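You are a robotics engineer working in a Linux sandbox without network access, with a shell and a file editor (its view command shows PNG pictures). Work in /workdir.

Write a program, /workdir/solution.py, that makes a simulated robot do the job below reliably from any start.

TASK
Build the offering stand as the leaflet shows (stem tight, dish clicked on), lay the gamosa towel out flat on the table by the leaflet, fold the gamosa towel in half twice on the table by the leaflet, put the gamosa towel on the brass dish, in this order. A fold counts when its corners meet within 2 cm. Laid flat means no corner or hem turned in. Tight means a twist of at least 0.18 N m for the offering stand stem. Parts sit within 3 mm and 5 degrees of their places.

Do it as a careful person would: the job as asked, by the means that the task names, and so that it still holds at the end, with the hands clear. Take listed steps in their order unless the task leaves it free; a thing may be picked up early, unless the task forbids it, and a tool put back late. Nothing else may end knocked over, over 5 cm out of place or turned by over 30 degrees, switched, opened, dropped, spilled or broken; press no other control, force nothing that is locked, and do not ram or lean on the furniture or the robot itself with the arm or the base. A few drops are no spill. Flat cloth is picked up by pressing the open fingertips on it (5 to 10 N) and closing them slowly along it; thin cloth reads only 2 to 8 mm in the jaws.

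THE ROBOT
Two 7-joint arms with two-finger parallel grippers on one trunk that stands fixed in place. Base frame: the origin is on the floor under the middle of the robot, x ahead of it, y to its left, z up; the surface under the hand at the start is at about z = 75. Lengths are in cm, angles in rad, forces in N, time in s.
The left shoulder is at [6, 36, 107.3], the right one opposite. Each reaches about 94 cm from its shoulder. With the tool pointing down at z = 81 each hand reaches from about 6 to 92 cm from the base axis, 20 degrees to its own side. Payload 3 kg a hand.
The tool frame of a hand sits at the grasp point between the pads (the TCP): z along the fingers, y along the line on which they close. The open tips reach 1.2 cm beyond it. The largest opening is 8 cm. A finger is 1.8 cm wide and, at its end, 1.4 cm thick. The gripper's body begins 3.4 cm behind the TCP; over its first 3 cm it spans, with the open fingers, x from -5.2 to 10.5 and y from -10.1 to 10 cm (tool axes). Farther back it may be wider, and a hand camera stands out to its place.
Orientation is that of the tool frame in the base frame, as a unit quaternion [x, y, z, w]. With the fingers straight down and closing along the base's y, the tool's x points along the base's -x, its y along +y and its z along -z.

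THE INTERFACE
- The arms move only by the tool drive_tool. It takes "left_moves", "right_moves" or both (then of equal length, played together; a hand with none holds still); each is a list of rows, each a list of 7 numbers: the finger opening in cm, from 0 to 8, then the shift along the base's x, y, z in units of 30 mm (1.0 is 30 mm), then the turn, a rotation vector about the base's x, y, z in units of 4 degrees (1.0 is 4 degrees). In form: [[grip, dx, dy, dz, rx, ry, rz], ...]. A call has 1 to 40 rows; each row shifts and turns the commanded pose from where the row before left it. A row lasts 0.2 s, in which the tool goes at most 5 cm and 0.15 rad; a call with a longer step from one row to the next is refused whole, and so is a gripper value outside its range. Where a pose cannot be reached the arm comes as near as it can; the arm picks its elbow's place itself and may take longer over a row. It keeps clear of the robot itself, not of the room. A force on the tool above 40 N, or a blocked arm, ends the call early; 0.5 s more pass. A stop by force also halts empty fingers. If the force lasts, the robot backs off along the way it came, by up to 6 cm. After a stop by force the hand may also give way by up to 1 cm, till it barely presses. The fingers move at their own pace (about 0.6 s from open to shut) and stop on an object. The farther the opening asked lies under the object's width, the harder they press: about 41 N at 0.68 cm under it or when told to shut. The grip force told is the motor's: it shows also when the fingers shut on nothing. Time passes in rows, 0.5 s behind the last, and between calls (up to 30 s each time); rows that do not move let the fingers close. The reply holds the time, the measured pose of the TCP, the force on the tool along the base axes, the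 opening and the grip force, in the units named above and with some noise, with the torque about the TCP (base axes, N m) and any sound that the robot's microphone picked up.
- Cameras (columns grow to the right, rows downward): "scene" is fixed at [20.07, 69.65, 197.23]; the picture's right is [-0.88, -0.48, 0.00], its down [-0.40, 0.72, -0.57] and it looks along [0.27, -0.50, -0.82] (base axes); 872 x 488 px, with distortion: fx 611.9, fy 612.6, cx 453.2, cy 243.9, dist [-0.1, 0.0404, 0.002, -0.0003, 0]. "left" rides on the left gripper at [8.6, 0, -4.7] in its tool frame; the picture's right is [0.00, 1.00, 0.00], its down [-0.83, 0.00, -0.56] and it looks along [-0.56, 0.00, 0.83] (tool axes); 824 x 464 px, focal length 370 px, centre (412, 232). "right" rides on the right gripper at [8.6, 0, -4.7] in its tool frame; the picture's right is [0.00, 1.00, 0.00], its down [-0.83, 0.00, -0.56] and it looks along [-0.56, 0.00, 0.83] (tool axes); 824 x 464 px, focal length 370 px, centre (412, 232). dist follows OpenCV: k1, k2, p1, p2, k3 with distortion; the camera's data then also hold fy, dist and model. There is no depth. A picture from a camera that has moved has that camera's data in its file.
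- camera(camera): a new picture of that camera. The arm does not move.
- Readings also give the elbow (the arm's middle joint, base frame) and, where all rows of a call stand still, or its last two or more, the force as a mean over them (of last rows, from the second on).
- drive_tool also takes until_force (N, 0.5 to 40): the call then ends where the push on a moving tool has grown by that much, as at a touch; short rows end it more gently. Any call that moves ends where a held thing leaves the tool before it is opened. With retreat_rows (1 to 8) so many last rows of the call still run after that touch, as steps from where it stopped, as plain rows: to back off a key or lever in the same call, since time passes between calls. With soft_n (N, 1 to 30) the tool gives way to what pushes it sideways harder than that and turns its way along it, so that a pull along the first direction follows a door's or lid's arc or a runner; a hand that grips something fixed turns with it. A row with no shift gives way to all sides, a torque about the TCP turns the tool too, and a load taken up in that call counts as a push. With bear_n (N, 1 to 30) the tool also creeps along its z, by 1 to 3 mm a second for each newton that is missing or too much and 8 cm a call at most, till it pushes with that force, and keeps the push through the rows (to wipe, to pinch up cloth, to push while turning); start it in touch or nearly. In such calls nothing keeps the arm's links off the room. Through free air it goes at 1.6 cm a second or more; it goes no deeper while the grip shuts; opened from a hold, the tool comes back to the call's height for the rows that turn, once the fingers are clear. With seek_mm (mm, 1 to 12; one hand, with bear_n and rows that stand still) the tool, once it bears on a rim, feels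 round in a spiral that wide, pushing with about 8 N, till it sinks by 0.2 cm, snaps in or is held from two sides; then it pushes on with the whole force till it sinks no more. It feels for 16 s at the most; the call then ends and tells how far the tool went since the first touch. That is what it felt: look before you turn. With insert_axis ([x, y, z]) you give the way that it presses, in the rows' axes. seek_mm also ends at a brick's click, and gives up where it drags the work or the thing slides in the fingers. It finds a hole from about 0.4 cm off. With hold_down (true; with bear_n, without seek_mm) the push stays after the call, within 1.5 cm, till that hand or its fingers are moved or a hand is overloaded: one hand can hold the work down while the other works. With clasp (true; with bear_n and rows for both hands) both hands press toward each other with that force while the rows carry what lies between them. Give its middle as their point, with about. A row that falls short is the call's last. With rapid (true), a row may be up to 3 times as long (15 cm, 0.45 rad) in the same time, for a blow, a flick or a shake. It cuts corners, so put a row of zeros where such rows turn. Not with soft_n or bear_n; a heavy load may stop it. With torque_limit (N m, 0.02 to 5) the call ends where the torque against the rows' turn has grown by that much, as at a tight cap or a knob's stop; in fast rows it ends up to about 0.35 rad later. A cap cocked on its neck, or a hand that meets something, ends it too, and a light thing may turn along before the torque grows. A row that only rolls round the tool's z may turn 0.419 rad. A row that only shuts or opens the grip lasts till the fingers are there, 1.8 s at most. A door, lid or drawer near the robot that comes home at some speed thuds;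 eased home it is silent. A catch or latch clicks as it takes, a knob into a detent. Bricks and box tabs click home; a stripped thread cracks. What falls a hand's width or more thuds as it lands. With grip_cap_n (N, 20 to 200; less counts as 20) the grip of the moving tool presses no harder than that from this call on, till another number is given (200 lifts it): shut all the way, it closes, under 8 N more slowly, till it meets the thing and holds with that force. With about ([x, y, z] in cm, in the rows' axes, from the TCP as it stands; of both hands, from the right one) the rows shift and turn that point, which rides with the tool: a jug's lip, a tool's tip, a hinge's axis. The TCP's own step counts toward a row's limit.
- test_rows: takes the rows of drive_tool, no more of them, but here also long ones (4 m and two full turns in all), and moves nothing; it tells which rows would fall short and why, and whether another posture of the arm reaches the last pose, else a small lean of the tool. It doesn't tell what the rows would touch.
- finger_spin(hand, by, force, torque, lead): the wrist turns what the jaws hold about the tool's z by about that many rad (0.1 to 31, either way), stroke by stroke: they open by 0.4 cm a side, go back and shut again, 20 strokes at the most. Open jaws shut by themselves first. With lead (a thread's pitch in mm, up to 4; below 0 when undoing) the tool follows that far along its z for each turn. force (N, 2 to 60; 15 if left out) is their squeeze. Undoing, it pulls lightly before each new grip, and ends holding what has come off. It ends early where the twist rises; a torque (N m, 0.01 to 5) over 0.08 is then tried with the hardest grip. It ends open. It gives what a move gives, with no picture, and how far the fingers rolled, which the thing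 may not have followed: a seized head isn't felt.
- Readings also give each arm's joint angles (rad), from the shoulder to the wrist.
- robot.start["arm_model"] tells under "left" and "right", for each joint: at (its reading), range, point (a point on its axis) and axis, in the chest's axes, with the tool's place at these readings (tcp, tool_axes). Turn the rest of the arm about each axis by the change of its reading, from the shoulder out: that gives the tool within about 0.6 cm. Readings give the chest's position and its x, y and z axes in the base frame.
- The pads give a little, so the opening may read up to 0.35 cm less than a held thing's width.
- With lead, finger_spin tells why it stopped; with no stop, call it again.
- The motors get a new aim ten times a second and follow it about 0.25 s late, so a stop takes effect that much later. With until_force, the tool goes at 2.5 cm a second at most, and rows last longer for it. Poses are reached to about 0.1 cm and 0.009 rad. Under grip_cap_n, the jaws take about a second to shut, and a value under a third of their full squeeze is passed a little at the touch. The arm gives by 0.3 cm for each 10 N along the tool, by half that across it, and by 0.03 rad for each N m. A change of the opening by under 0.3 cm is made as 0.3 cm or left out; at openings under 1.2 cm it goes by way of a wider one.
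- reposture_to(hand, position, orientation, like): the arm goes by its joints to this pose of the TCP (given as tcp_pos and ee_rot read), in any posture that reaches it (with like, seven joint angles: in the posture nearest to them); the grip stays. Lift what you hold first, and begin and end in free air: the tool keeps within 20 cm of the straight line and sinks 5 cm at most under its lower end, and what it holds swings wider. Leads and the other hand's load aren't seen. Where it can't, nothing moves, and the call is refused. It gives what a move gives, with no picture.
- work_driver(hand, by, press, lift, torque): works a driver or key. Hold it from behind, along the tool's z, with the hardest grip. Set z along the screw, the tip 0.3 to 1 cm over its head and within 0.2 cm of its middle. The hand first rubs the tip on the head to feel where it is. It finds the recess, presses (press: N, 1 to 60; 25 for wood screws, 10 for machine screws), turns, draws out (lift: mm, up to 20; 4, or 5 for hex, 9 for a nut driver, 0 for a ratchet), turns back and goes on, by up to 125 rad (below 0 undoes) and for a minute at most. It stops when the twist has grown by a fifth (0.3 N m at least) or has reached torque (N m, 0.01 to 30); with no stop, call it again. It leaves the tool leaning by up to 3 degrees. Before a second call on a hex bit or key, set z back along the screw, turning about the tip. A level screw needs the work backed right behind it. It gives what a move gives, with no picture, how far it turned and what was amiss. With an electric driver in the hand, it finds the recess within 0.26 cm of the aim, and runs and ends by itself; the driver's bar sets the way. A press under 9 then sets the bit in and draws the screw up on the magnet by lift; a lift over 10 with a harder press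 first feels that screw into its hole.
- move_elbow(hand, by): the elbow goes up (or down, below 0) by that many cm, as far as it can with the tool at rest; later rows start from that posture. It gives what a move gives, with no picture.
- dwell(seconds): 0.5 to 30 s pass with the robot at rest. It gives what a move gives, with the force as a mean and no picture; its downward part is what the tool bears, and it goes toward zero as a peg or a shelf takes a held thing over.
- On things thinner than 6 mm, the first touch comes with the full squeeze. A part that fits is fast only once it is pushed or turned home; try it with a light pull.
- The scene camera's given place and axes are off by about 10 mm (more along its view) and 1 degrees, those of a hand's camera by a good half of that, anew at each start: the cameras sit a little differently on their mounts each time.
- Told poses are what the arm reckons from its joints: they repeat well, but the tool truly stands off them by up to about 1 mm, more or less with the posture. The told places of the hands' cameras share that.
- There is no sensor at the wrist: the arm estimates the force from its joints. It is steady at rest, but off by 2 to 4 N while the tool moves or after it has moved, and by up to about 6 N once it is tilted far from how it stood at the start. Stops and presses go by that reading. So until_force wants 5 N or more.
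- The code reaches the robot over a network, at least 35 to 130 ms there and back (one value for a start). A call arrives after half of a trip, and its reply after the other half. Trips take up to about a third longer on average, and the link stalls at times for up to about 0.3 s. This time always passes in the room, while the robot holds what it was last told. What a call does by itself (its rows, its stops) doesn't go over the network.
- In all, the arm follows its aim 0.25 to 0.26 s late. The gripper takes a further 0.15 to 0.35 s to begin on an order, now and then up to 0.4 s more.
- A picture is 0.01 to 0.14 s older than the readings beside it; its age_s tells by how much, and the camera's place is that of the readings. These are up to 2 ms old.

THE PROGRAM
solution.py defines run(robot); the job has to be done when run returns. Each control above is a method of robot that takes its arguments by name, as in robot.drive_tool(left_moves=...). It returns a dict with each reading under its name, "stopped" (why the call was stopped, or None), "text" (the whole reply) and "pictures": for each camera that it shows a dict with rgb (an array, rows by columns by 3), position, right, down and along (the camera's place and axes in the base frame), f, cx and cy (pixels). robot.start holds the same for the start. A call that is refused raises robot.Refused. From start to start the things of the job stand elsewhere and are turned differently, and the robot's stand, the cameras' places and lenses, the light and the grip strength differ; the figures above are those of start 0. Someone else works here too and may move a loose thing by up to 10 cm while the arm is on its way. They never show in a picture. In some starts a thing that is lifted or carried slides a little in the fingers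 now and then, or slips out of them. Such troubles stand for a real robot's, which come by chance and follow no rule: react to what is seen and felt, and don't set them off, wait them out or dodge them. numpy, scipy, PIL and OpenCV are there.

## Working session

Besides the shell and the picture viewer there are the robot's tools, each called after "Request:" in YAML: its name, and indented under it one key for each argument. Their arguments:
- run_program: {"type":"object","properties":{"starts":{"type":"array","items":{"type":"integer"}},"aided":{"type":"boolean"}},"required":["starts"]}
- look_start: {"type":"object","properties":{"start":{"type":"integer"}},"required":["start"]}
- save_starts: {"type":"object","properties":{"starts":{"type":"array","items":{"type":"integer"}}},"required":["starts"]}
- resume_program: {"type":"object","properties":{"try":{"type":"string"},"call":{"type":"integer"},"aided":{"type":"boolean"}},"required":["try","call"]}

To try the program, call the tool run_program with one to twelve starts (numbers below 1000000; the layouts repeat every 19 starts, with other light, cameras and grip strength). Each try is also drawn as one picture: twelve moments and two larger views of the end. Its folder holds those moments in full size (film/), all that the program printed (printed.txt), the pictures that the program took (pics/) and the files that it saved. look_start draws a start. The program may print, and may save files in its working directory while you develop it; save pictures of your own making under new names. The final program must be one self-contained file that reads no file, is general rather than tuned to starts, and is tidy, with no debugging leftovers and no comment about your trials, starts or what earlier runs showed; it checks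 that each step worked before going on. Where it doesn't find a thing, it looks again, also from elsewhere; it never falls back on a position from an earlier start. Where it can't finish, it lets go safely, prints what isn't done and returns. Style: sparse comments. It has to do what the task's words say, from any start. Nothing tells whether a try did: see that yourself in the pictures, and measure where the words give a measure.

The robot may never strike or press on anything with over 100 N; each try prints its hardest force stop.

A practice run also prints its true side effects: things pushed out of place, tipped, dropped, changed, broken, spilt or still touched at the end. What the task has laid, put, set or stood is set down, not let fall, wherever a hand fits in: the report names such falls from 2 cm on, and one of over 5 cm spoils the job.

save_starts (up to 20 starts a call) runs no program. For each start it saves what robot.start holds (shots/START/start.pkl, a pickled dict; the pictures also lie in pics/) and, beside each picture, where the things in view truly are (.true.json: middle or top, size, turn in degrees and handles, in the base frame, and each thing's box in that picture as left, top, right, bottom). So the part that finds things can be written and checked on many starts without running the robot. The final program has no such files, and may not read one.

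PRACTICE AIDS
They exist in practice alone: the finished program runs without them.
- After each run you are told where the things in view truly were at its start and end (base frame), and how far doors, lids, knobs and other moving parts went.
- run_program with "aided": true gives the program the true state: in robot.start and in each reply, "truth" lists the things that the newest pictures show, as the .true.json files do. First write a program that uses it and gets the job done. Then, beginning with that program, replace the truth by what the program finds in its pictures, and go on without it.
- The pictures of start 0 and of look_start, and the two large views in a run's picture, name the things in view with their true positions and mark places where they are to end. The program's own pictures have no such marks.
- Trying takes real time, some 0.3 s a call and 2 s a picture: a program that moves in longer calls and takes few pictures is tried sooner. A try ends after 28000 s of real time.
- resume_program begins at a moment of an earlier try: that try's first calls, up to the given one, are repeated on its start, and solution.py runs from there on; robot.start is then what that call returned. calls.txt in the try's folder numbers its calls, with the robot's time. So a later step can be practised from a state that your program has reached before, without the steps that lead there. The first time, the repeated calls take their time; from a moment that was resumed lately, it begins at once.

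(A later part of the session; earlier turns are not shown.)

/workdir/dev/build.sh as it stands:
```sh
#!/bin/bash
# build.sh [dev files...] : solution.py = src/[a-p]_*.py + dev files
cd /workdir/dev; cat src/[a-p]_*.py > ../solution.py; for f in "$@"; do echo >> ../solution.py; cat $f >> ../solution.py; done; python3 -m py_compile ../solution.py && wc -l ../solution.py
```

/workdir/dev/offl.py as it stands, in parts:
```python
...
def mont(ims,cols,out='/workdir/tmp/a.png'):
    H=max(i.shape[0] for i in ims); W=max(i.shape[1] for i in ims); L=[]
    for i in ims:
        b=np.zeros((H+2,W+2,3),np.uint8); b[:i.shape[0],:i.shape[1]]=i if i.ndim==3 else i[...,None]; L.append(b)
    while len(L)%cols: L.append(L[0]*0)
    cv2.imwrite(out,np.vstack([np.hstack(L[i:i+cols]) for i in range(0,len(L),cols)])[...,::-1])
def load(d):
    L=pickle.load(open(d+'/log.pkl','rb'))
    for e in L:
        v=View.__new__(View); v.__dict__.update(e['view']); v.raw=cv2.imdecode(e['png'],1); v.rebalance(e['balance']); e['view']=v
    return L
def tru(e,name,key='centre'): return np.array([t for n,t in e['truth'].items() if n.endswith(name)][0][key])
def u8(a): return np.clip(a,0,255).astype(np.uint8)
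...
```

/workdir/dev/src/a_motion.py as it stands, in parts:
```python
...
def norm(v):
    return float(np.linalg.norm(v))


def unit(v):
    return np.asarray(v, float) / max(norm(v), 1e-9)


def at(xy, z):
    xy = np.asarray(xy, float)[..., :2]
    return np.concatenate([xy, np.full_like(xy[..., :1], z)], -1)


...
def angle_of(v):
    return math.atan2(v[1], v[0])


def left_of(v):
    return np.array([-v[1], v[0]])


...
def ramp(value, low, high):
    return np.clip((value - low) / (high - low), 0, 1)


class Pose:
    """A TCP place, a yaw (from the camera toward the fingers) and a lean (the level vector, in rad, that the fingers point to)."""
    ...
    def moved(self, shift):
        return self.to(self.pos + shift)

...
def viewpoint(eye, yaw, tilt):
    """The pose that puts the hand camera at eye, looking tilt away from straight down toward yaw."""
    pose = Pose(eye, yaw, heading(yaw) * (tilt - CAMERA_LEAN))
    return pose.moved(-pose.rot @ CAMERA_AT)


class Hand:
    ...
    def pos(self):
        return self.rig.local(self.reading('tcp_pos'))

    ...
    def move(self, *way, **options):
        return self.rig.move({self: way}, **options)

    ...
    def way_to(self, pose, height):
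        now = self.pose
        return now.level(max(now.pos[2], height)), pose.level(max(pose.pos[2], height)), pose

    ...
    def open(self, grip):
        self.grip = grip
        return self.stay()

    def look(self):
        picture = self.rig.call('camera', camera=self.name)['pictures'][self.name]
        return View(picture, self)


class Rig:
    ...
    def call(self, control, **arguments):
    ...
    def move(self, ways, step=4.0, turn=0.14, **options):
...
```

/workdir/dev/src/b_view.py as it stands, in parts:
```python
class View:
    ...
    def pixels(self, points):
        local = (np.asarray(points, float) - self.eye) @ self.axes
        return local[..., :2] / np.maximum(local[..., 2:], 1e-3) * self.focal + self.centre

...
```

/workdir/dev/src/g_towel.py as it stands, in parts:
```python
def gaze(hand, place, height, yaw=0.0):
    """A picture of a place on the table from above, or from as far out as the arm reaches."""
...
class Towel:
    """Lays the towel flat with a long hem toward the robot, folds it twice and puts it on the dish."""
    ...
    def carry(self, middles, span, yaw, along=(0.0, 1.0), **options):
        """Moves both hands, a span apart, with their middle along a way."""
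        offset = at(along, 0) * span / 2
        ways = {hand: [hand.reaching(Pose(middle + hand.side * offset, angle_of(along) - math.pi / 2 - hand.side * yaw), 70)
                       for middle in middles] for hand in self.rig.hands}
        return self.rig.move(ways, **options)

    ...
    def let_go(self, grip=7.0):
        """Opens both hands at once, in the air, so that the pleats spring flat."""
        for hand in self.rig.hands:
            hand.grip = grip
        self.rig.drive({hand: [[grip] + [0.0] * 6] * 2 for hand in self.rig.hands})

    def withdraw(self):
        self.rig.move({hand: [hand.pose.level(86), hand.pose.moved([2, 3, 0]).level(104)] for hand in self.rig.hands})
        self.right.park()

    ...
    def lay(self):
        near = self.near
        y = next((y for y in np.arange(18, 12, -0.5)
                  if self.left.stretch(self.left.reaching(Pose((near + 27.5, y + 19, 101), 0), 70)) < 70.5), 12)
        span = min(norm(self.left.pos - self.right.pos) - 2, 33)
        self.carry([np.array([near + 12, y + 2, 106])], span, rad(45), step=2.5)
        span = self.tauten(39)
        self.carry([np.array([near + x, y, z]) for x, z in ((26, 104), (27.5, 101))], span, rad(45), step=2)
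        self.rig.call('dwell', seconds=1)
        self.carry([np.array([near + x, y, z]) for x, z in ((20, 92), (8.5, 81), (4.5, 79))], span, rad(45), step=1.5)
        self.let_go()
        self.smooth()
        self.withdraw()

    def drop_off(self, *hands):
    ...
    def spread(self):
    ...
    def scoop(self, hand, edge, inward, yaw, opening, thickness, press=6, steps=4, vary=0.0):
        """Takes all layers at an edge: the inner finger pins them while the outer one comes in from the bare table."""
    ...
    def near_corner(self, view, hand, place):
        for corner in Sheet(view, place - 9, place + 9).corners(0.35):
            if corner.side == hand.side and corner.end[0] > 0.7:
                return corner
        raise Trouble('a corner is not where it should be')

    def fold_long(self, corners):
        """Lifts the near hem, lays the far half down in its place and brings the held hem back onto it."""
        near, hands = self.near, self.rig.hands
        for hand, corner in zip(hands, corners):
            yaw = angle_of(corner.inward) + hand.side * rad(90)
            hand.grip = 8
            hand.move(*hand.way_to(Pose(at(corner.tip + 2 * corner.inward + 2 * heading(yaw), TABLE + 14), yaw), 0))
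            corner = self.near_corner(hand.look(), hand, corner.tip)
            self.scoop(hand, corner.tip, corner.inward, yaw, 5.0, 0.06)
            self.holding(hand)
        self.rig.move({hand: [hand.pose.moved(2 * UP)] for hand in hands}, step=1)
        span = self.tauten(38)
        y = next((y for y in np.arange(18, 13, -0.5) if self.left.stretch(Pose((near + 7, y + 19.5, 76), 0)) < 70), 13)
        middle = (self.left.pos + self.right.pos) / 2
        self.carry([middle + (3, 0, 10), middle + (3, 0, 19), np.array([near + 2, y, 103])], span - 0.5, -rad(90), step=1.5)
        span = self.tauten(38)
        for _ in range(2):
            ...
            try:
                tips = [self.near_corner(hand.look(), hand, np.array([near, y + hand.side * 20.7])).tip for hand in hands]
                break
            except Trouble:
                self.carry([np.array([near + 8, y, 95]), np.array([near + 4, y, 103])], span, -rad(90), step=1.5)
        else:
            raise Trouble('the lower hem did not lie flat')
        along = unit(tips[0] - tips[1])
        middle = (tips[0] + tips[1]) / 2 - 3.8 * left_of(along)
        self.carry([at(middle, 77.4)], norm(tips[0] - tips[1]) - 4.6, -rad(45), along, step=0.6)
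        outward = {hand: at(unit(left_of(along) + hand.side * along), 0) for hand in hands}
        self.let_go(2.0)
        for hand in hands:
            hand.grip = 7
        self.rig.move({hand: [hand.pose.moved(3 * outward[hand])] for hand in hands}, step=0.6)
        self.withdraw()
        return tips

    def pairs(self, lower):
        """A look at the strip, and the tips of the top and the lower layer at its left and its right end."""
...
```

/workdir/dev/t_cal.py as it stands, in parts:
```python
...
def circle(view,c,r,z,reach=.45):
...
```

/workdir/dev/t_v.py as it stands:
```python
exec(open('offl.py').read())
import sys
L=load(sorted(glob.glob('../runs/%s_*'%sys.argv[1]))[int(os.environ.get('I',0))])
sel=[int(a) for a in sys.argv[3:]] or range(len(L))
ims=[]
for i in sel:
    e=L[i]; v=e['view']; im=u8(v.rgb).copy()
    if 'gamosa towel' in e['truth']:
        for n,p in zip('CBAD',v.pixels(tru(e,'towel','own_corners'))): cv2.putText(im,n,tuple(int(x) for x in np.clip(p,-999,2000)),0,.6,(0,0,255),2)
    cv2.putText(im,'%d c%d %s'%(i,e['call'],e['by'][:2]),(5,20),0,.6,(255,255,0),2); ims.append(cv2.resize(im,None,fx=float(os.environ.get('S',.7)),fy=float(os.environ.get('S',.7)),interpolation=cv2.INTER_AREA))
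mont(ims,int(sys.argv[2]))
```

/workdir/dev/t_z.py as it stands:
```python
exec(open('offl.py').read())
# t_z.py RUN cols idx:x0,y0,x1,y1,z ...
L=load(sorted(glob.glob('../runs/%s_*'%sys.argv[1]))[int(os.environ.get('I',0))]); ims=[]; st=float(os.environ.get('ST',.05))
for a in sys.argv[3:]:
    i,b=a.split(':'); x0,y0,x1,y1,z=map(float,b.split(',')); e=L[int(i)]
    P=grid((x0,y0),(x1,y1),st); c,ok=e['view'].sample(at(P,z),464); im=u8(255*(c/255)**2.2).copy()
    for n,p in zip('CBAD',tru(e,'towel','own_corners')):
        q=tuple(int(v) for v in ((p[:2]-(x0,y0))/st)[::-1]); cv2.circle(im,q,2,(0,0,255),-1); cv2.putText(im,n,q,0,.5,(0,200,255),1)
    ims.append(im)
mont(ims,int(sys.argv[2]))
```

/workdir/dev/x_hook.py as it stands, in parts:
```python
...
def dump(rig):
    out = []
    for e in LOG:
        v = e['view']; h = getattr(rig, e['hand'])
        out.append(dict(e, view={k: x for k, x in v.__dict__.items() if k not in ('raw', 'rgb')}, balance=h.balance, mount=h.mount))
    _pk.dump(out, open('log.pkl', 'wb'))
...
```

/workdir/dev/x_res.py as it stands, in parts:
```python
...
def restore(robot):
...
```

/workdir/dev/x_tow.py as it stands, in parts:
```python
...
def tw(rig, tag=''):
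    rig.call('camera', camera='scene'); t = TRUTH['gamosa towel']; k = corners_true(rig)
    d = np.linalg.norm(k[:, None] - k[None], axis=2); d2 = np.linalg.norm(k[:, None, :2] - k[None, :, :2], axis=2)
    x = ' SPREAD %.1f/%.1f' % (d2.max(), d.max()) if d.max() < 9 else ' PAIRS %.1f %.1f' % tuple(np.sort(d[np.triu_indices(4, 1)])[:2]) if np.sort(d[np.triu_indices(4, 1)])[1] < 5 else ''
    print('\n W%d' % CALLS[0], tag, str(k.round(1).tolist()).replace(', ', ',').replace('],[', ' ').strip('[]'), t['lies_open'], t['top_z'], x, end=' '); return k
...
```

View /workdir/tmp/a.png

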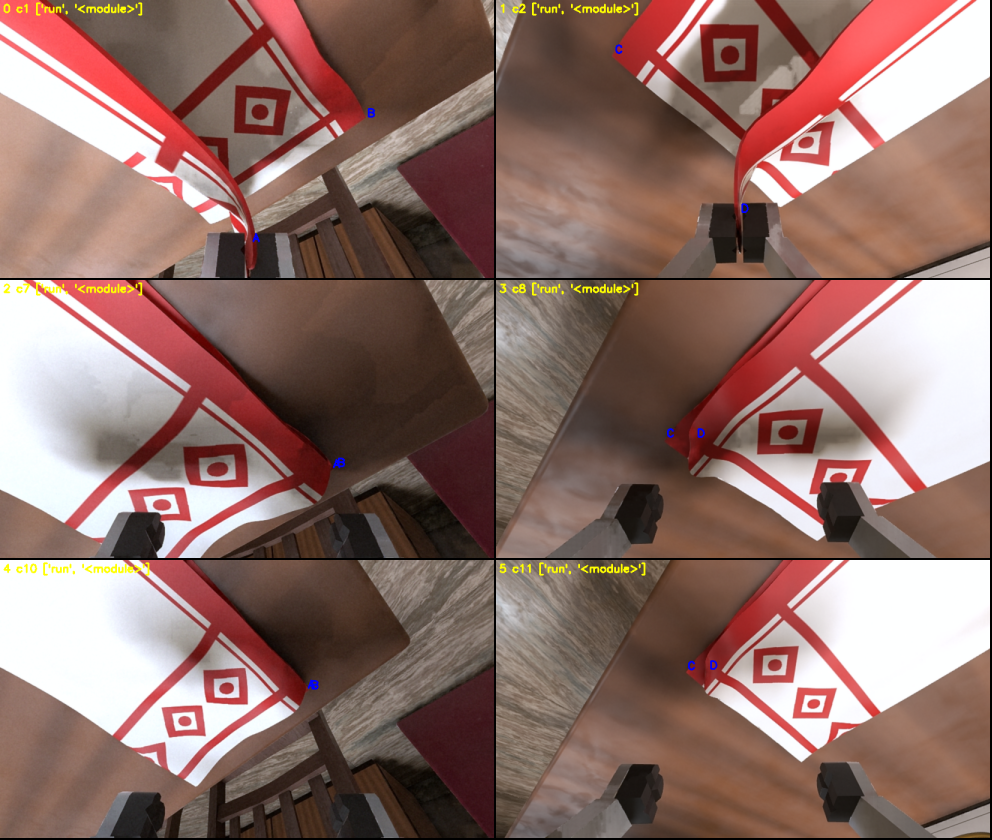

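```bash
cd /workdir/dev; python3 - <<'E'
s=open('src/g_towel.py').read()
s=s.replace("self.scoop(hand, corner.tip, corner.inward, yaw, 5.0, 0.06)","self.scoop(hand, corner.tip + 1.5 * corner.inward, corner.inward, yaw, 4.2, 0.0)")
a=s.index("        middle = (tips[0] + tips[1]) / 2 - 3.8"); b=s.index("        self.withdraw()\n        return tips")
s=s[:a]+'''        middle = (tips[0] + tips[1]) / 2 - 3.8 * left_of(along)
        self.carry([at(middle, 78.4)], norm(tips[0] - tips[1]) - 5.6, -rad(45), along, step=0.6)
        self.let_go()
'''+s[b:]
open('src/g_towel.py','w').write(s)
E
cat > x_e1.py <<'E'
_lg = Towel.let_go
def lg(t, *a):
    for h in t.rig.hands: h.look()
    tw(t.rig, 'pre'); print([(h.pos, h.force) for h in t.rig.hands]); _lg(t, *a)
    for h in t.rig.hands: h.look()
Towel.let_go = lg
def run(robot):
    rig, dish = restore(robot); t = Towel(rig, dish)
    try:
        near = t.spread()
        sheet, ends = t.pairs(t.fold_long(near))
    except Trouble as e: print('TROUBLE', e); tw(rig)
    finally: dump(rig)
E
./build.sh x_hook.py x_res.py x_tow.py x_e1.py
```

```text
1542 ../solution.py
```

Request:
resume_program:
  try: "061_start100"
  call: 262
  aided: true

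```text
start 100: the program ran to its end; ended at 519 s after 57 calls; force stops 0; side effects: none; picture: runs/076_start100/film.png
truly, at the start (base frame, cm): offering stand foot middle [61.0, -39.9, 80.3], turned -91.0 degrees; petal ring middle [43.5, -27.0, 75.6], turned 20.0 degrees; silver collar middle [43.2, -37.3, 76.0], turned -3.0 degrees; offering stand stem middle [45.6, -47.0, 77.5], turned -105.0 degrees; brass dish middle [59.0, -14.0, 76.7], turned -90.0 degrees; gamosa towel middle [52.5, 16.8, 76.9], its own corners [[46.2, 20.7, 76.1], [46.1, 7.8, 78.3], [55.0, 2.1, 76.1], [58.4, 21.9, 75.1]], 28% lying open; table by the leaflet top [59.5, -10.0, 75.0], turned -90.0 degrees; brass dish top [59.0, -14.0, 76.5], turned -90.0 degrees
truly, at the end (base frame, cm): offering stand foot middle [61.0, -40.3, 80.3], turned -83.0 degrees; brass dish middle [61.0, -40.3, 91.7], turned -123.0 degrees; gamosa towel middle [50.6, 7.2, 75.4], its own corners [[46.1, -13.6, 75.4], [44.4, 27.4, 75.1], [44.2, 26.2, 75.5], [48.8, -11.8, 75.3]], 46% lying open; table by the leaflet top [59.5, -10.0, 75.0], turned -90.0 degrees; brass dish top [61.0, -40.3, 91.5], turned -123.0 degrees; offering stand leaflet middle [85.0, -10.0, 88.3], turned -90.0 degrees
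<2.4,-3.0L37:0.93 3.8,38.5R-43:0.92 30.1,36.9L-137:0.85 28.9,-4.2R135:0.83> <4.1,38.4R-43:0.77> s0.20 <2.5,-2.7L38:0.94> s0.22 T35.8 f6.4 T36.9 f12.4 <7.8,37.2R-42:0.75> <> <7.2,37.1R-45:0.81> <8.7,-4.3L49:0.87> 
 W46 pre 8.6,-4.1,75.4 6.9,36.9,75.1 9.3,34.8,76.1 11.4,-2.4,75.6 0.46 78.5  PAIRS 3.3 3.3 [(array([11.  , 34.62, 78.34]), array([ 2. , -5.1,  2. ])), (array([12.37, -1.51, 78.42]), array([-1. ,  3.5, -0.3]))]

 W54 fold_long 8.6,-4.1,75.4 6.9,36.9,75.1 6.7,35.7,75.5 11.3,-2.3,75.3 0.46 77.7  PAIRS 1.3 3.2 out6.7,37.1 top6.7,36.8 out8.5,-4.3 top8.5,-4.3 ends [[[6.7, 36.8], [7.2, 37.1]], [[8.5, -4.3], [8.7, -4.3]]]
```

```bash
cd /workdir/dev; S=.5 python3 t_v.py 076 3 3 4 5 6 7 8 9
```

```text
(no output)
```

View /workdir/tmp/a.png

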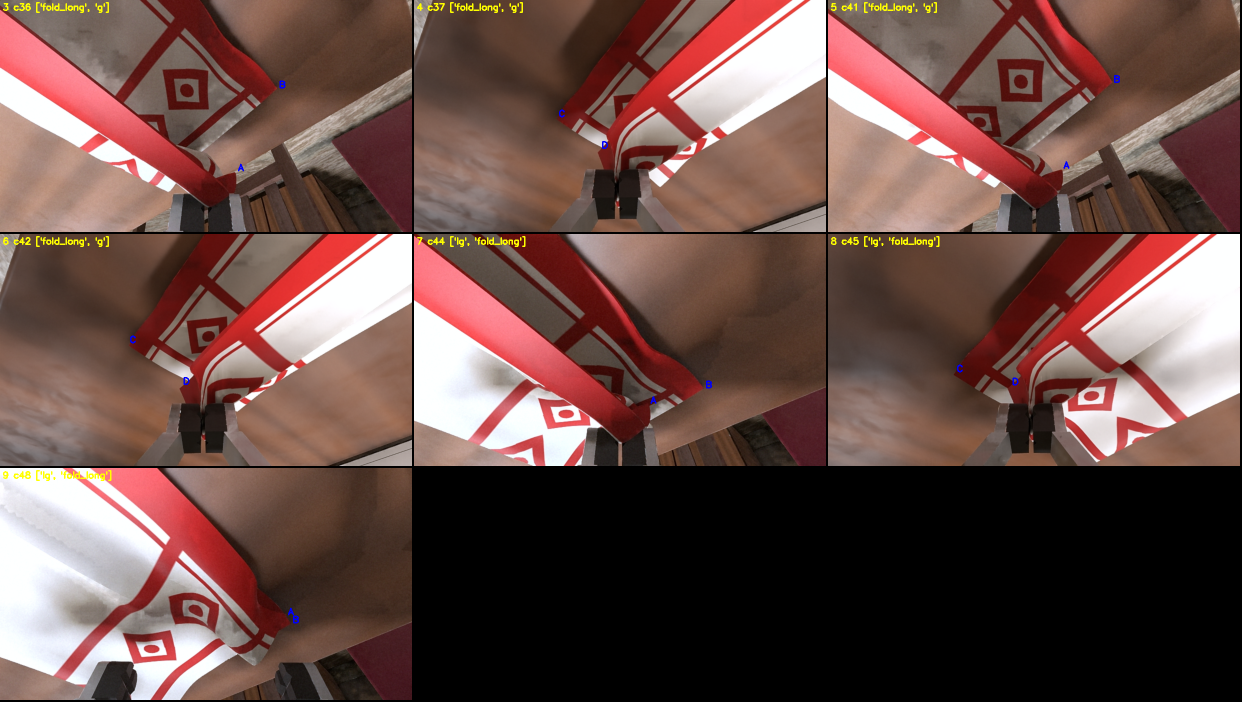

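```bash
cd /workdir/dev; sed -i 's/self.scoop(hand, corner.tip + 1.5 \* corner.inward, corner.inward, yaw, 4.2, 0.0)/self.scoop(hand, corner.tip, corner.inward, yaw, 5.0, 0.06)/' src/g_towel.py
cat > x_e1.py <<'E'
Z, INS, SP, LEAN = 80.5, 4.0, 4.6, 0
def run(robot):
    rig, dish = restore(robot); t = Towel(rig, dish); hands = rig.hands
    try:
        tips = [t.near_corner(hand.look(), hand, np.array([t.near, 18 + hand.side * 20.7])).tip for hand in hands]
        along = unit(tips[0] - tips[1]); middle = (tips[0] + tips[1]) / 2 - INS * left_of(along)
        t.carry([at(middle, Z)], norm(tips[0] - tips[1]) - SP, -rad(45), along, step=0.6)
        t.let_go(7)
        tw(rig, 'post')
        for h in hands: h.look()
        t.withdraw(); t.pairs(tips)
    except Trouble as e: print('TROUBLE', e); tw(rig)
    finally: dump(rig)
E
./build.sh x_hook.py x_res.py x_tow.py x_e1.py
```

```text
1542 ../solution.py
```

Request:
resume_program:
  try: "074_start100"
  call: 297
  aided: true

```text
start 100: the program ran to its end; ended at 504 s after 14 calls; force stops 0; side effects: none; picture: runs/077_start100/film.png
truly, at the start (base frame, cm): offering stand foot middle [61.0, -39.9, 80.3], turned -91.0 degrees; petal ring middle [43.5, -27.0, 75.6], turned 20.0 degrees; silver collar middle [43.2, -37.3, 76.0], turned -3.0 degrees; offering stand stem middle [45.6, -47.0, 77.5], turned -105.0 degrees; brass dish middle [59.0, -14.0, 76.7], turned -90.0 degrees; gamosa towel middle [52.5, 16.8, 76.9], its own corners [[46.2, 20.7, 76.1], [46.1, 7.8, 78.3], [55.0, 2.1, 76.1], [58.4, 21.9, 75.1]], 28% lying open; table by the leaflet top [59.5, -10.0, 75.0], turned -90.0 degrees; brass dish top [59.0, -14.0, 76.5], turned -90.0 degrees
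truly, at the end (base frame, cm): offering stand foot middle [61.0, -40.3, 80.3], turned -83.0 degrees; brass dish middle [61.0, -40.3, 91.7], turned -123.0 degrees; gamosa towel middle [49.0, 9.5, 75.2], its own corners [[41.9, -10.9, 75.2], [43.9, 30.2, 75.1], [43.8, 30.3, 75.2], [42.5, -9.8, 75.3]], 51% lying open; table by the leaflet top [59.5, -10.0, 75.0], turned -90.0 degrees; brass dish top [61.0, -40.3, 91.5], turned -123.0 degrees; offering stand leaflet middle [85.0, -10.0, 88.3], turned -90.0 degrees
<6.6,39.4R-45:0.89> <4.5,-2.0L42:0.88> 
 W5 post 4.4,-1.4,75.2 6.4,39.7,75.1 6.3,39.8,75.2 5.0,-0.3,75.3 0.51 76.4  PAIRS 0.2 1.3 out6.3,40.2 top6.3,40.1 out4.3,-1.8 top4.4,-1.3 ends [[[6.3, 40.1], [6.6, 39.4]], [[4.4, -1.3], [4.6, -1.8]]]
```

```bash
cd /workdir/dev; S=.5 python3 t_v.py 077 3 2 3 4
```

```text
(no output)
```

View /workdir/tmp/a.png

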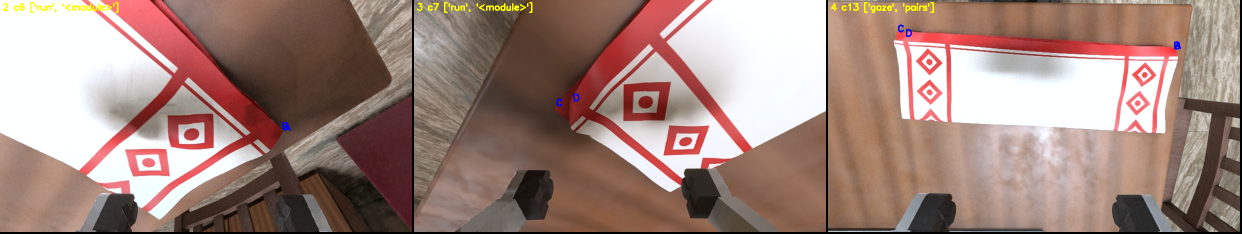

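```bash
cd /workdir/dev; sed -i 's/^Z, INS, SP, LEAN = .*/Z, INS, SP, LEAN = 82.0, 5.2, 4.8, 0/' x_e1.py; ./build.sh x_hook.py x_res.py x_tow.py x_e1.py
```

```text
1542 ../solution.py
```

Request:
resume_program:
  try: "074_start100"
  call: 297
  aided: true

```text
start 100: the program ran to its end; ended at 503 s after 14 calls; force stops 0; side effects: none; picture: runs/078_start100/film.png
truly, at the start (base frame, cm): offering stand foot middle [61.0, -39.9, 80.3], turned -91.0 degrees; petal ring middle [43.5, -27.0, 75.6], turned 20.0 degrees; silver collar middle [43.2, -37.3, 76.0], turned -3.0 degrees; offering stand stem middle [45.6, -47.0, 77.5], turned -105.0 degrees; brass dish middle [59.0, -14.0, 76.7], turned -90.0 degrees; gamosa towel middle [52.5, 16.8, 76.9], its own corners [[46.2, 20.7, 76.1], [46.1, 7.8, 78.3], [55.0, 2.1, 76.1], [58.4, 21.9, 75.1]], 28% lying open; table by the leaflet top [59.5, -10.0, 75.0], turned -90.0 degrees; brass dish top [59.0, -14.0, 76.5], turned -90.0 degrees
truly, at the end (base frame, cm): offering stand foot middle [61.0, -40.3, 80.3], turned -83.0 degrees; brass dish middle [61.0, -40.3, 91.7], turned -123.0 degrees; gamosa towel middle [49.2, 9.6, 75.2], its own corners [[42.0, -10.9, 75.3], [43.9, 30.1, 75.1], [44.4, 30.3, 75.2], [42.6, -9.4, 75.3]], 51% lying open; table by the leaflet top [59.5, -10.0, 75.0], turned -90.0 degrees; brass dish top [61.0, -40.3, 91.5], turned -123.0 degrees; offering stand leaflet middle [85.0, -10.0, 88.3], turned -90.0 degrees
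<6.6,39.4R-45:0.89> <4.5,-2.0L42:0.88> 
 W5 post 4.5,-1.4,75.3 6.4,39.6,75.1 6.9,39.8,75.2 5.1,0.1,75.3 0.51 76.4  PAIRS 0.5 1.6 out6.5,40.3 top6.8,40.1 out4.4,-1.6 top4.4,-1.1 ends [[[6.8, 40.1], [6.6, 39.4]], [[4.4, -1.1], [4.6, -1.6]]]
```

```bash
cd /workdir/dev; python3 t_z.py 078 2 3:1,-5,14,8,75.25 2:2,30,15,43,75.25; cp ../tmp/a.png ../tmp/b.png; ST=.03 python3 t_z.py 078 2 3:2,-4,13,7,75.25 2:3,31,14,42,75.25
```

```text
(no output)
```

View /workdir/tmp/a.png

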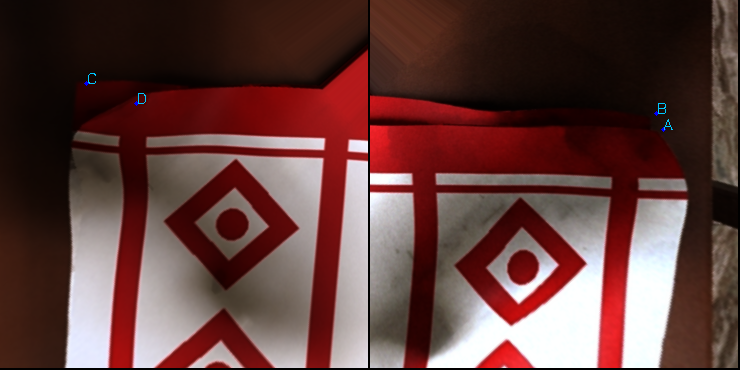

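```bash
cd /workdir/dev; cat > x_e1.py <<'E'
def run(robot):
    rig, dish = restore(robot); t = Towel(rig, dish); hands = rig.hands
    try:
        t.carry([np.array([14, 18, 92]), np.array([12, 18, 112])], 37, -rad(45), step=2)
        t.carry([np.array([12, 12, 125])], 25, -rad(45), step=2)
        rig.right.open(7); rig.call('dwell', seconds=2); k = tw(rig)
        eye = k[3] + [-8, -16, 6]; 
        rig.right.move(viewpoint(at(eye, max(eye[2], 100)) + [0, -6, 0], rad(60), rad(50))); rig.right.look()
        rig.right.move(viewpoint(eye, rad(63), rad(65))); rig.right.look(); tw(rig)
    except Trouble as e: print('TROUBLE', e); tw(rig)
    finally: dump(rig)
E
./build.sh x_hook.py x_res.py x_tow.py x_e1.py
```

```text
1540 ../solution.py
```

Request:
resume_program:
  try: "074_start100"
  call: 297
  aided: true

```text
start 100: the program ran to its end; ended at 504 s after 11 calls; force stops 0; side effects: xo towel is still touched; picture: runs/079_start100/film.png
truly, at the start (base frame, cm): offering stand foot middle [61.0, -39.9, 80.3], turned -91.0 degrees; petal ring middle [43.5, -27.0, 75.6], turned 20.0 degrees; silver collar middle [43.2, -37.3, 76.0], turned -3.0 degrees; offering stand stem middle [45.6, -47.0, 77.5], turned -105.0 degrees; brass dish middle [59.0, -14.0, 76.7], turned -90.0 degrees; gamosa towel middle [52.5, 16.8, 76.9], its own corners [[46.2, 20.7, 76.1], [46.1, 7.8, 78.3], [55.0, 2.1, 76.1], [58.4, 21.9, 75.1]], 28% lying open; table by the leaflet top [59.5, -10.0, 75.0], turned -90.0 degrees; brass dish top [59.0, -14.0, 76.5], turned -90.0 degrees
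truly, at the end (base frame, cm): offering stand foot middle [61.0, -40.3, 80.3], turned -83.0 degrees; brass dish middle [61.0, -40.3, 91.7], turned -123.0 degrees; gamosa towel middle [48.9, 14.4, 101.2], its own corners [[49.6, 18.5, 78.3], [50.6, 21.9, 102.3], [49.3, 14.8, 124.1], [51.5, 12.1, 87.1]], 11% lying open; brass dish top [61.0, -40.3, 91.5], turned -123.0 degrees; offering stand leaflet middle [85.0, -10.0, 88.3], turned -90.0 degrees

 W5  12.3,28.7,78.3 11.7,32.7,102.7 11.8,24.3,124.0 12.1,21.9,86.8 0.11 125.2  
 W10  12.1,28.0,78.3 13.1,31.4,102.3 11.8,24.3,124.1 14.0,21.6,87.1 0.11 125.3
```

```bash
cd /workdir/dev; S=.8 python3 t_v.py 079 2
```

```text
(no output)
```

View /workdir/tmp/a.png

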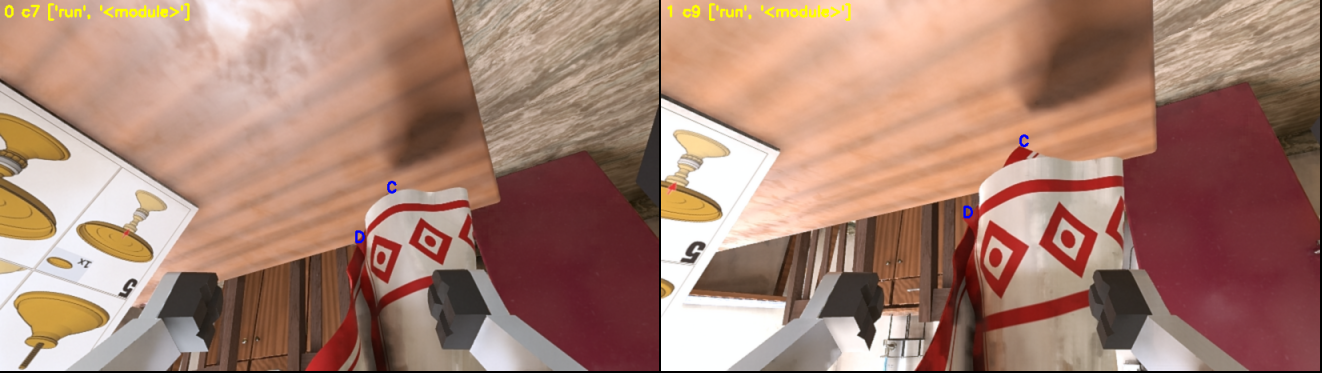

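```bash
cd /workdir/dev; python3 - <<'E'
exec(open('offl.py').read())
L=load('../runs/079_start100'); ims=[]
for e in L:
    v=e['view']; p=v.pixels(tru(e,'towel','own_corners')[3]).astype(int); im=u8(v.rgb).copy(); cv2.circle(im,tuple(p),1,(0,0,255),-1)
    ims.append(cv2.resize(im[p[1]-40:p[1]+70,p[0]-55:p[0]+55],None,fx=4,fy=4,interpolation=cv2.INTER_CUBIC))
mont(ims,2)
E
```

```text
(no output)
```

View /workdir/tmp/a.png

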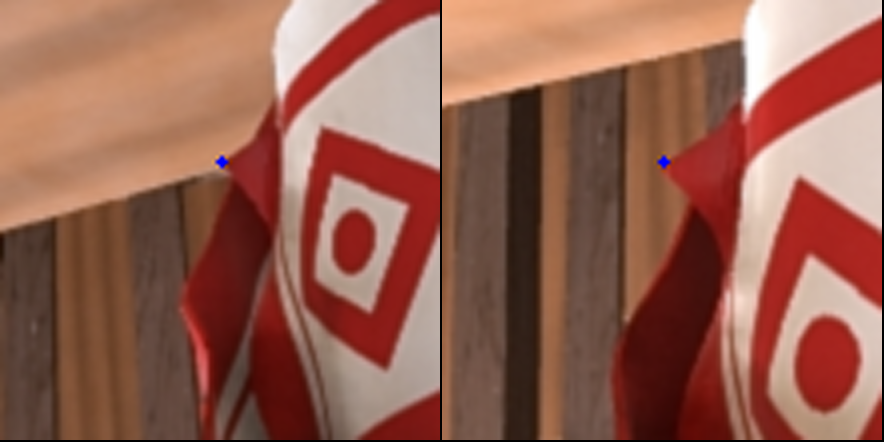

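```bash
cd /workdir/dev
python3 - <<'E'
s=open('src/g_towel.py').read()
s=s.replace('''        middle = (tips[0] + tips[1]) / 2 - 3.8 * left_of(along)
        self.carry([at(middle, 78.4)], norm(tips[0] - tips[1]) - 5.6, -rad(45), along, step=0.6)''','''        middle = (tips[0] + tips[1]) / 2 - 4 * left_of(along)
        self.carry([at(middle, 80.5)], norm(tips[0] - tips[1]) - 4.6, -rad(45), along, step=0.6)''')
open('src/g_towel.py','w').write(s)
E
cat > x_e1.py <<'E'
INS, W, LEAN, ZR, GOAL = 6.0, 4.5, 38, 81.5, 7.0
def run(robot):
    rig, dish = restore(robot); t = Towel(rig, dish); hand, cam = rig.hands
    try:
        k = tw(rig); sheet, ends = t.pairs([k[1, :2], k[0, :2]])
        pose = viewpoint(np.array([-17, 5, 81.]), 0, rad(75)); cam.move(*cam.way_to(pose, 0))
        left, right = ends.mean(1); along = unit(left - right); inward = -left_of(along); yaw = angle_of(inward)
        edge = sheet.edge(left + INS * inward, along)
        t.scoop(hand, edge, -along, yaw, W, 0.22, 8, 4, 0.7)
        start, goal = hand.pos[:2], right + INS * inward + (GOAL - (edge - left) @ along) * along
        def arc(p): return Pose(at(start + (goal - start) * (1 - math.cos(p * math.pi)) / 2, 77 + (ZR - 77) * p + 11 * math.sin(p * math.pi)), yaw, along * rad(LEAN) * ramp(p, .4, .9))
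        for ps in ((.1, .2, .3, .4), (.5, .6), (.7, .8), (.9, 1)):
            hand.move(*map(arc, ps), step=1.5); cam.look(); hand.look(); tw(rig, '%.1f' % ps[-1])
        hand.open(7); cam.look(); hand.look(); tw(rig, 'open')
        hand.move(hand.pose.moved(at(-4 * along, 2)), step=1); cam.look(); tw(rig, 'away')
        gaze(hand, np.array([11, 8]), 28)
    except Trouble as e: print('TROUBLE', e); tw(rig)
    finally: dump(rig)
E
./build.sh x_hook.py x_res.py x_tow.py x_e1.py; tail -2 ../runs/077_start100/calls.txt
```

```text
1547 ../solution.py
310 504.2 s drive_tool
311 504.4 s camera
```

Request:
resume_program:
  try: "077_start100"
  call: 311
  aided: true

```text
start 100: the program ran to its end; ended at 540 s after 39 calls; force stops 0; side effects: none; picture: runs/080_start100/film.png
truly, at the start (base frame, cm): offering stand foot middle [61.0, -39.9, 80.3], turned -91.0 degrees; petal ring middle [43.5, -27.0, 75.6], turned 20.0 degrees; silver collar middle [43.2, -37.3, 76.0], turned -3.0 degrees; offering stand stem middle [45.6, -47.0, 77.5], turned -105.0 degrees; brass dish middle [59.0, -14.0, 76.7], turned -90.0 degrees; gamosa towel middle [52.5, 16.8, 76.9], its own corners [[46.2, 20.7, 76.1], [46.1, 7.8, 78.3], [55.0, 2.1, 76.1], [58.4, 21.9, 75.1]], 28% lying open; table by the leaflet top [59.5, -10.0, 75.0], turned -90.0 degrees; brass dish top [59.0, -14.0, 76.5], turned -90.0 degrees
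truly, at the end (base frame, cm): offering stand foot middle [61.0, -40.3, 80.3], turned -83.0 degrees; petal ring middle [60.9, -40.3, 82.0], turned 30.0 degrees; silver collar middle [60.9, -40.3, 83.6], turned 5.0 degrees; offering stand stem middle [61.0, -40.3, 87.9], turned -123.0 degrees; brass dish middle [61.0, -40.3, 91.7], turned -123.0 degrees; gamosa towel middle [49.1, -0.3, 75.7], its own corners [[41.9, -10.5, 75.2], [43.8, -7.3, 75.4], [46.4, -10.1, 76.6], [42.5, -9.4, 75.3]], 26% lying open; table by the leaflet top [59.5, -10.0, 75.0], turned -90.0 degrees; brass dish top [61.0, -40.3, 91.5], turned -123.0 degrees; offering stand leaflet middle [85.0, -10.0, 88.3], turned -90.0 degrees

 W1  4.4,-1.4,75.2 6.4,39.7,75.1 6.3,39.8,75.2 5.0,-0.3,75.3 0.51 76.4  PAIRS 0.2 1.3 out6.3,40.2 top6.3,40.1 out4.3,-1.8 top4.4,-1.3 ends [[[6.3, 40.1], [6.4, 39.7]], [[4.4, -1.3], [4.4, -1.4]]] s0.50 
 W17 0.4 4.4,-1.0,75.2 6.6,27.2,88.2 6.7,27.2,88.4 5.0,0.1,75.3 0.35 89.9  PAIRS 0.2 1.3 
 W21 0.6 4.4,-1.0,75.2 6.7,19.3,89.1 5.9,17.5,89.3 5.0,0.1,75.3 0.29 91.1  PAIRS 1.3 2.0 
 W25 0.8 4.4,-1.0,75.2 6.3,11.9,86.9 5.2,9.3,86.5 5.0,0.1,75.3 0.27 87.9  PAIRS 1.3 2.9 
 W29 1.0 4.4,-1.0,75.2 5.4,7.0,81.5 5.2,3.9,80.0 5.0,0.1,75.3 0.26 82.3  PAIRS 1.3 3.4 
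 W33 open 4.4,-1.0,75.2 6.0,3.8,75.8 7.5,0.1,76.9 5.0,0.1,75.3 0.26 80.5  SPREAD 5.1/5.1 
 W36 away 4.4,-1.0,75.2 6.3,2.2,75.4 8.9,-0.6,76.6 5.0,0.1,75.3 0.26 79.1  SPREAD 4.5/4.7
```

```bash
cd /workdir/dev; S=.5 python3 t_v.py 080 3 1 3 5 7 9 11 8 10 12
```

```text
(no output)
```

View /workdir/tmp/a.png

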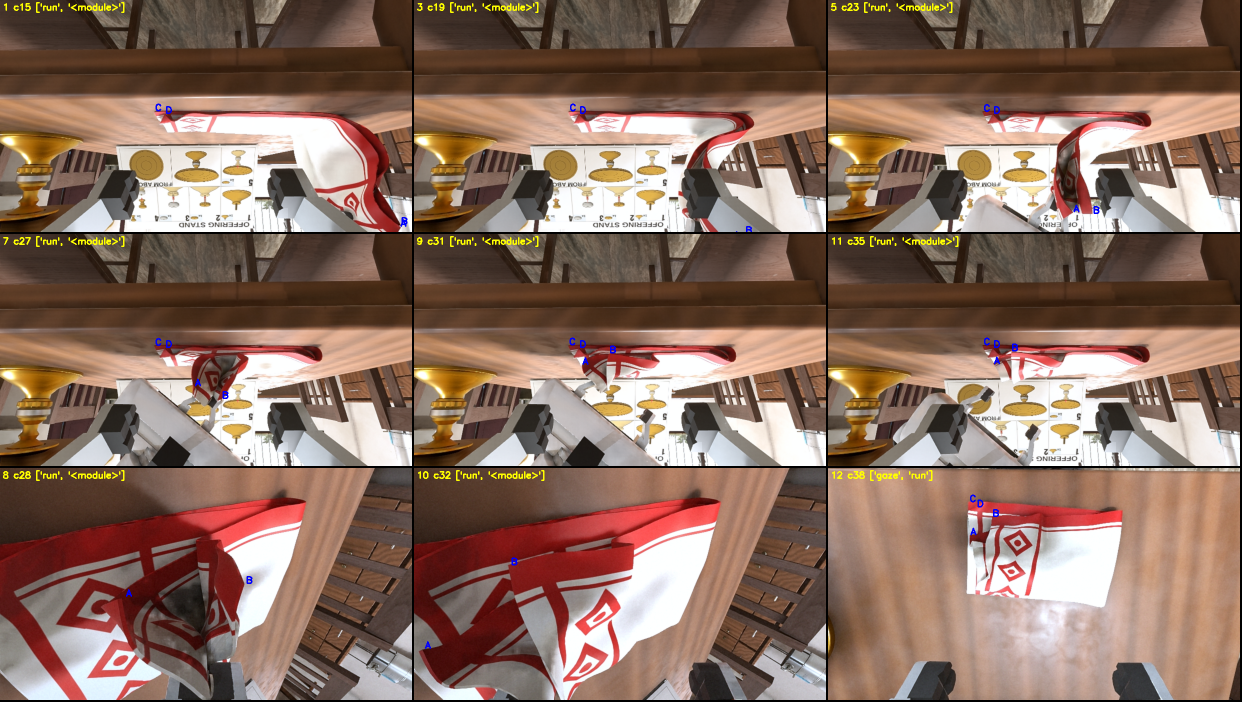

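```bash
cd /workdir/dev; cat > x_e1.py <<'E'
INS, W, LEAN, ZR, GOAL = 3.0, 4.5, 35, 80.5, 4.7
def run(robot):
    rig, dish = restore(robot); t = Towel(rig, dish); hand, cam = rig.hands
    try:
        k = tw(rig); sheet, ends = t.pairs([k[1, :2], k[0, :2]])
        pose = viewpoint(np.array([-17, 5, 81.]), 0, rad(70)); cam.move(*cam.way_to(pose, 0))
        left, right = ends.mean(1); along = unit(left - right); inward = -left_of(along); yaw = angle_of(inward)
        edge = sheet.edge(left + INS * inward, along)
        t.scoop(hand, edge, -along, yaw, W, 0.22, 8, 4, 0.7)
        start, goal = hand.pos[:2], right + INS * inward + (GOAL - (edge - left) @ along) * along
        def arc(p, z, lean): return Pose(at(start + (goal - start) * p, z), yaw, along * rad(LEAN) * lean)
        for ps in (((.05, 81, 0), (.2, 87, 0), (.4, 90, .1)), ((.6, 88.5, .5), (.8, 83.5, .9)), ((.9, 81.3, 1), (1, ZR, 1))):
            hand.move(*(arc(*p) for p in ps), step=1.5); cam.look(); hand.look(); tw(rig, '%.1f' % ps[-1][0])
        hand.open(7); cam.look(); hand.look(); tw(rig, 'open')
        hand.move(hand.pose.moved(at(-3 * along, 3)), step=1); cam.look(); tw(rig, 'away')
        gaze(hand, np.array([11, 8]), 28)
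    except Trouble as e: print('TROUBLE', e); tw(rig)
    finally: dump(rig)
E
./build.sh x_hook.py x_res.py x_tow.py x_e1.py; sed -i 's/im=u8(v.rgb).copy()/im=u8(v.rgb).copy(); fl=e["hand"]=="right" and v.axes[2,2]>-.6/; s/    cv2.putText(im,.%d c%d/    if fl: im=im[::-1,::-1].copy()\n&/' t_v.py
```

```text
1547 ../solution.py
```

Request:
resume_program:
  try: "077_start100"
  call: 311
  aided: true

```text
start 100: the program ran to its end; ended at 539 s after 34 calls; force stops 0; side effects: none; picture: runs/081_start100/film.png
truly, at the start (base frame, cm): offering stand foot middle [61.0, -39.9, 80.3], turned -91.0 degrees; petal ring middle [43.5, -27.0, 75.6], turned 20.0 degrees; silver collar middle [43.2, -37.3, 76.0], turned -3.0 degrees; offering stand stem middle [45.6, -47.0, 77.5], turned -105.0 degrees; brass dish middle [59.0, -14.0, 76.7], turned -90.0 degrees; gamosa towel middle [52.5, 16.8, 76.9], its own corners [[46.2, 20.7, 76.1], [46.1, 7.8, 78.3], [55.0, 2.1, 76.1], [58.4, 21.9, 75.1]], 28% lying open; table by the leaflet top [59.5, -10.0, 75.0], turned -90.0 degrees; brass dish top [59.0, -14.0, 76.5], turned -90.0 degrees
truly, at the end (base frame, cm): offering stand foot middle [61.0, -40.3, 80.3], turned -83.0 degrees; petal ring middle [60.9, -40.3, 82.0], turned 30.0 degrees; silver collar middle [60.9, -40.3, 83.6], turned 5.0 degrees; offering stand stem middle [61.0, -40.3, 87.9], turned -123.0 degrees; brass dish middle [61.0, -40.3, 91.7], turned -123.0 degrees; gamosa towel middle [48.0, -0.8, 75.7], its own corners [[41.9, -10.8, 75.1], [41.2, -2.8, 76.0], [42.0, -10.8, 78.7], [42.5, -9.6, 75.2]], 26% lying open; table by the leaflet top [59.5, -10.0, 75.0], turned -90.0 degrees; brass dish top [61.0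, -40.3, 91.5], turned -123.0 degrees; offering stand leaflet middle [85.0, -10.0, 88.3], turned -90.0 degrees

 W1  4.4,-1.4,75.2 6.4,39.7,75.1 6.3,39.8,75.2 5.0,-0.3,75.3 0.51 76.4  PAIRS 0.2 1.3 out6.3,40.2 top6.3,40.1 out4.3,-1.8 top4.4,-1.3 ends [[[6.3, 40.1], [6.4, 39.7]], [[4.4, -1.3], [4.4, -1.4]]] s0.47 
 W16 0.4 4.4,-1.2,75.2 5.9,22.2,90.0 6.3,22.4,92.0 5.0,-0.1,75.3 0.33 92.0  PAIRS 1.3 2.0 
 W20 0.8 4.4,-1.2,75.2 5.3,9.1,83.4 5.7,8.3,85.4 5.0,-0.1,75.3 0.29 85.5  PAIRS 1.3 2.2 
 W24 1.0 4.4,-1.2,75.2 5.0,2.5,80.7 5.4,1.6,82.4 5.0,-0.1,75.3 0.26 83.1  SPREAD 3.7/7.8 
 W28 open 4.4,-1.3,75.1 3.6,6.7,76.0 4.7,-1.0,79.1 5.0,-0.1,75.3 0.26 79.5  SPREAD 8.0/8.4 
 W31 away 4.4,-1.3,75.1 3.7,6.7,76.0 4.5,-1.3,78.7 5.0,-0.1,75.2 0.26 79.0  SPREAD 8.0/8.5
```

```bash
cd /workdir/dev; S=.5 python3 t_v.py 081 3 3 5 7 4 6 8 9 10
```

```text
(no output)
```

View /workdir/tmp/a.png

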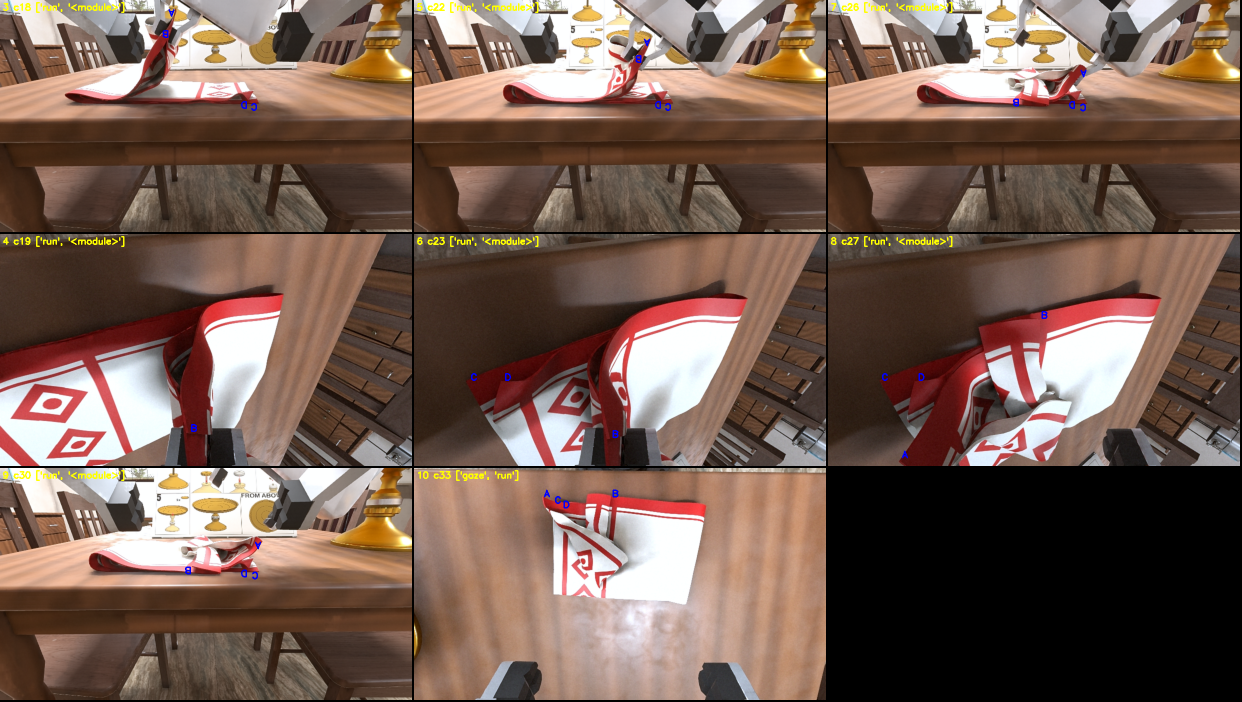

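```bash
cd /workdir/dev
cat > x_e1.py <<'E'
INS, W, ZR, GOAL = 4.5, 4.5, 80.5, 5.0
def run(robot):
    rig, dish = restore(robot); t = Towel(rig, dish); hand, cam = rig.hands
    try:
        k = tw(rig); sheet, ends = t.pairs([k[1, :2], k[0, :2]])
        pose = viewpoint(np.array([-17, 5, 86.]), 0, rad(66)); cam.move(*cam.way_to(pose, 0))
        left, right = ends.mean(1); along = unit(left - right); inward = -left_of(along); yaw = angle_of(inward)
        t.scoop(hand, sheet.edge(right + INS * inward, -along), along, yaw, W, 0.22, 8, 4, 0.7)
        x = hand.pos[0]
        for ps in (((4, 84), (14, 100), (18, 110), (18, 118), (-8, 118)), ((-7, 113.5), (3, 104)), ((14, 95),), ((33, 88),), ((25, 90),)):
            hand.move(*(Pose((x, y, z), 0) for y, z in ps), step=2); cam.look(); k = tw(rig, str(ps[-1]))
        tip = k[1:3, :2].mean(0); goal = tip + (INS, GOAL)
        hand.move(Pose(at(goal + (0, 6), 83), 0), Pose(at(goal, ZR), 0), step=1.2); cam.look(); hand.look(); tw(rig, 'pre')
        hand.open(7); cam.look(); hand.look(); tw(rig, 'open')
        gaze(hand, np.array([11, 10]), 28)
    except Trouble as e: print('TROUBLE', e); tw(rig)
    finally: dump(rig)
E
./build.sh x_hook.py x_res.py x_tow.py x_e1.py
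```

```text
1546 ../solution.py
```

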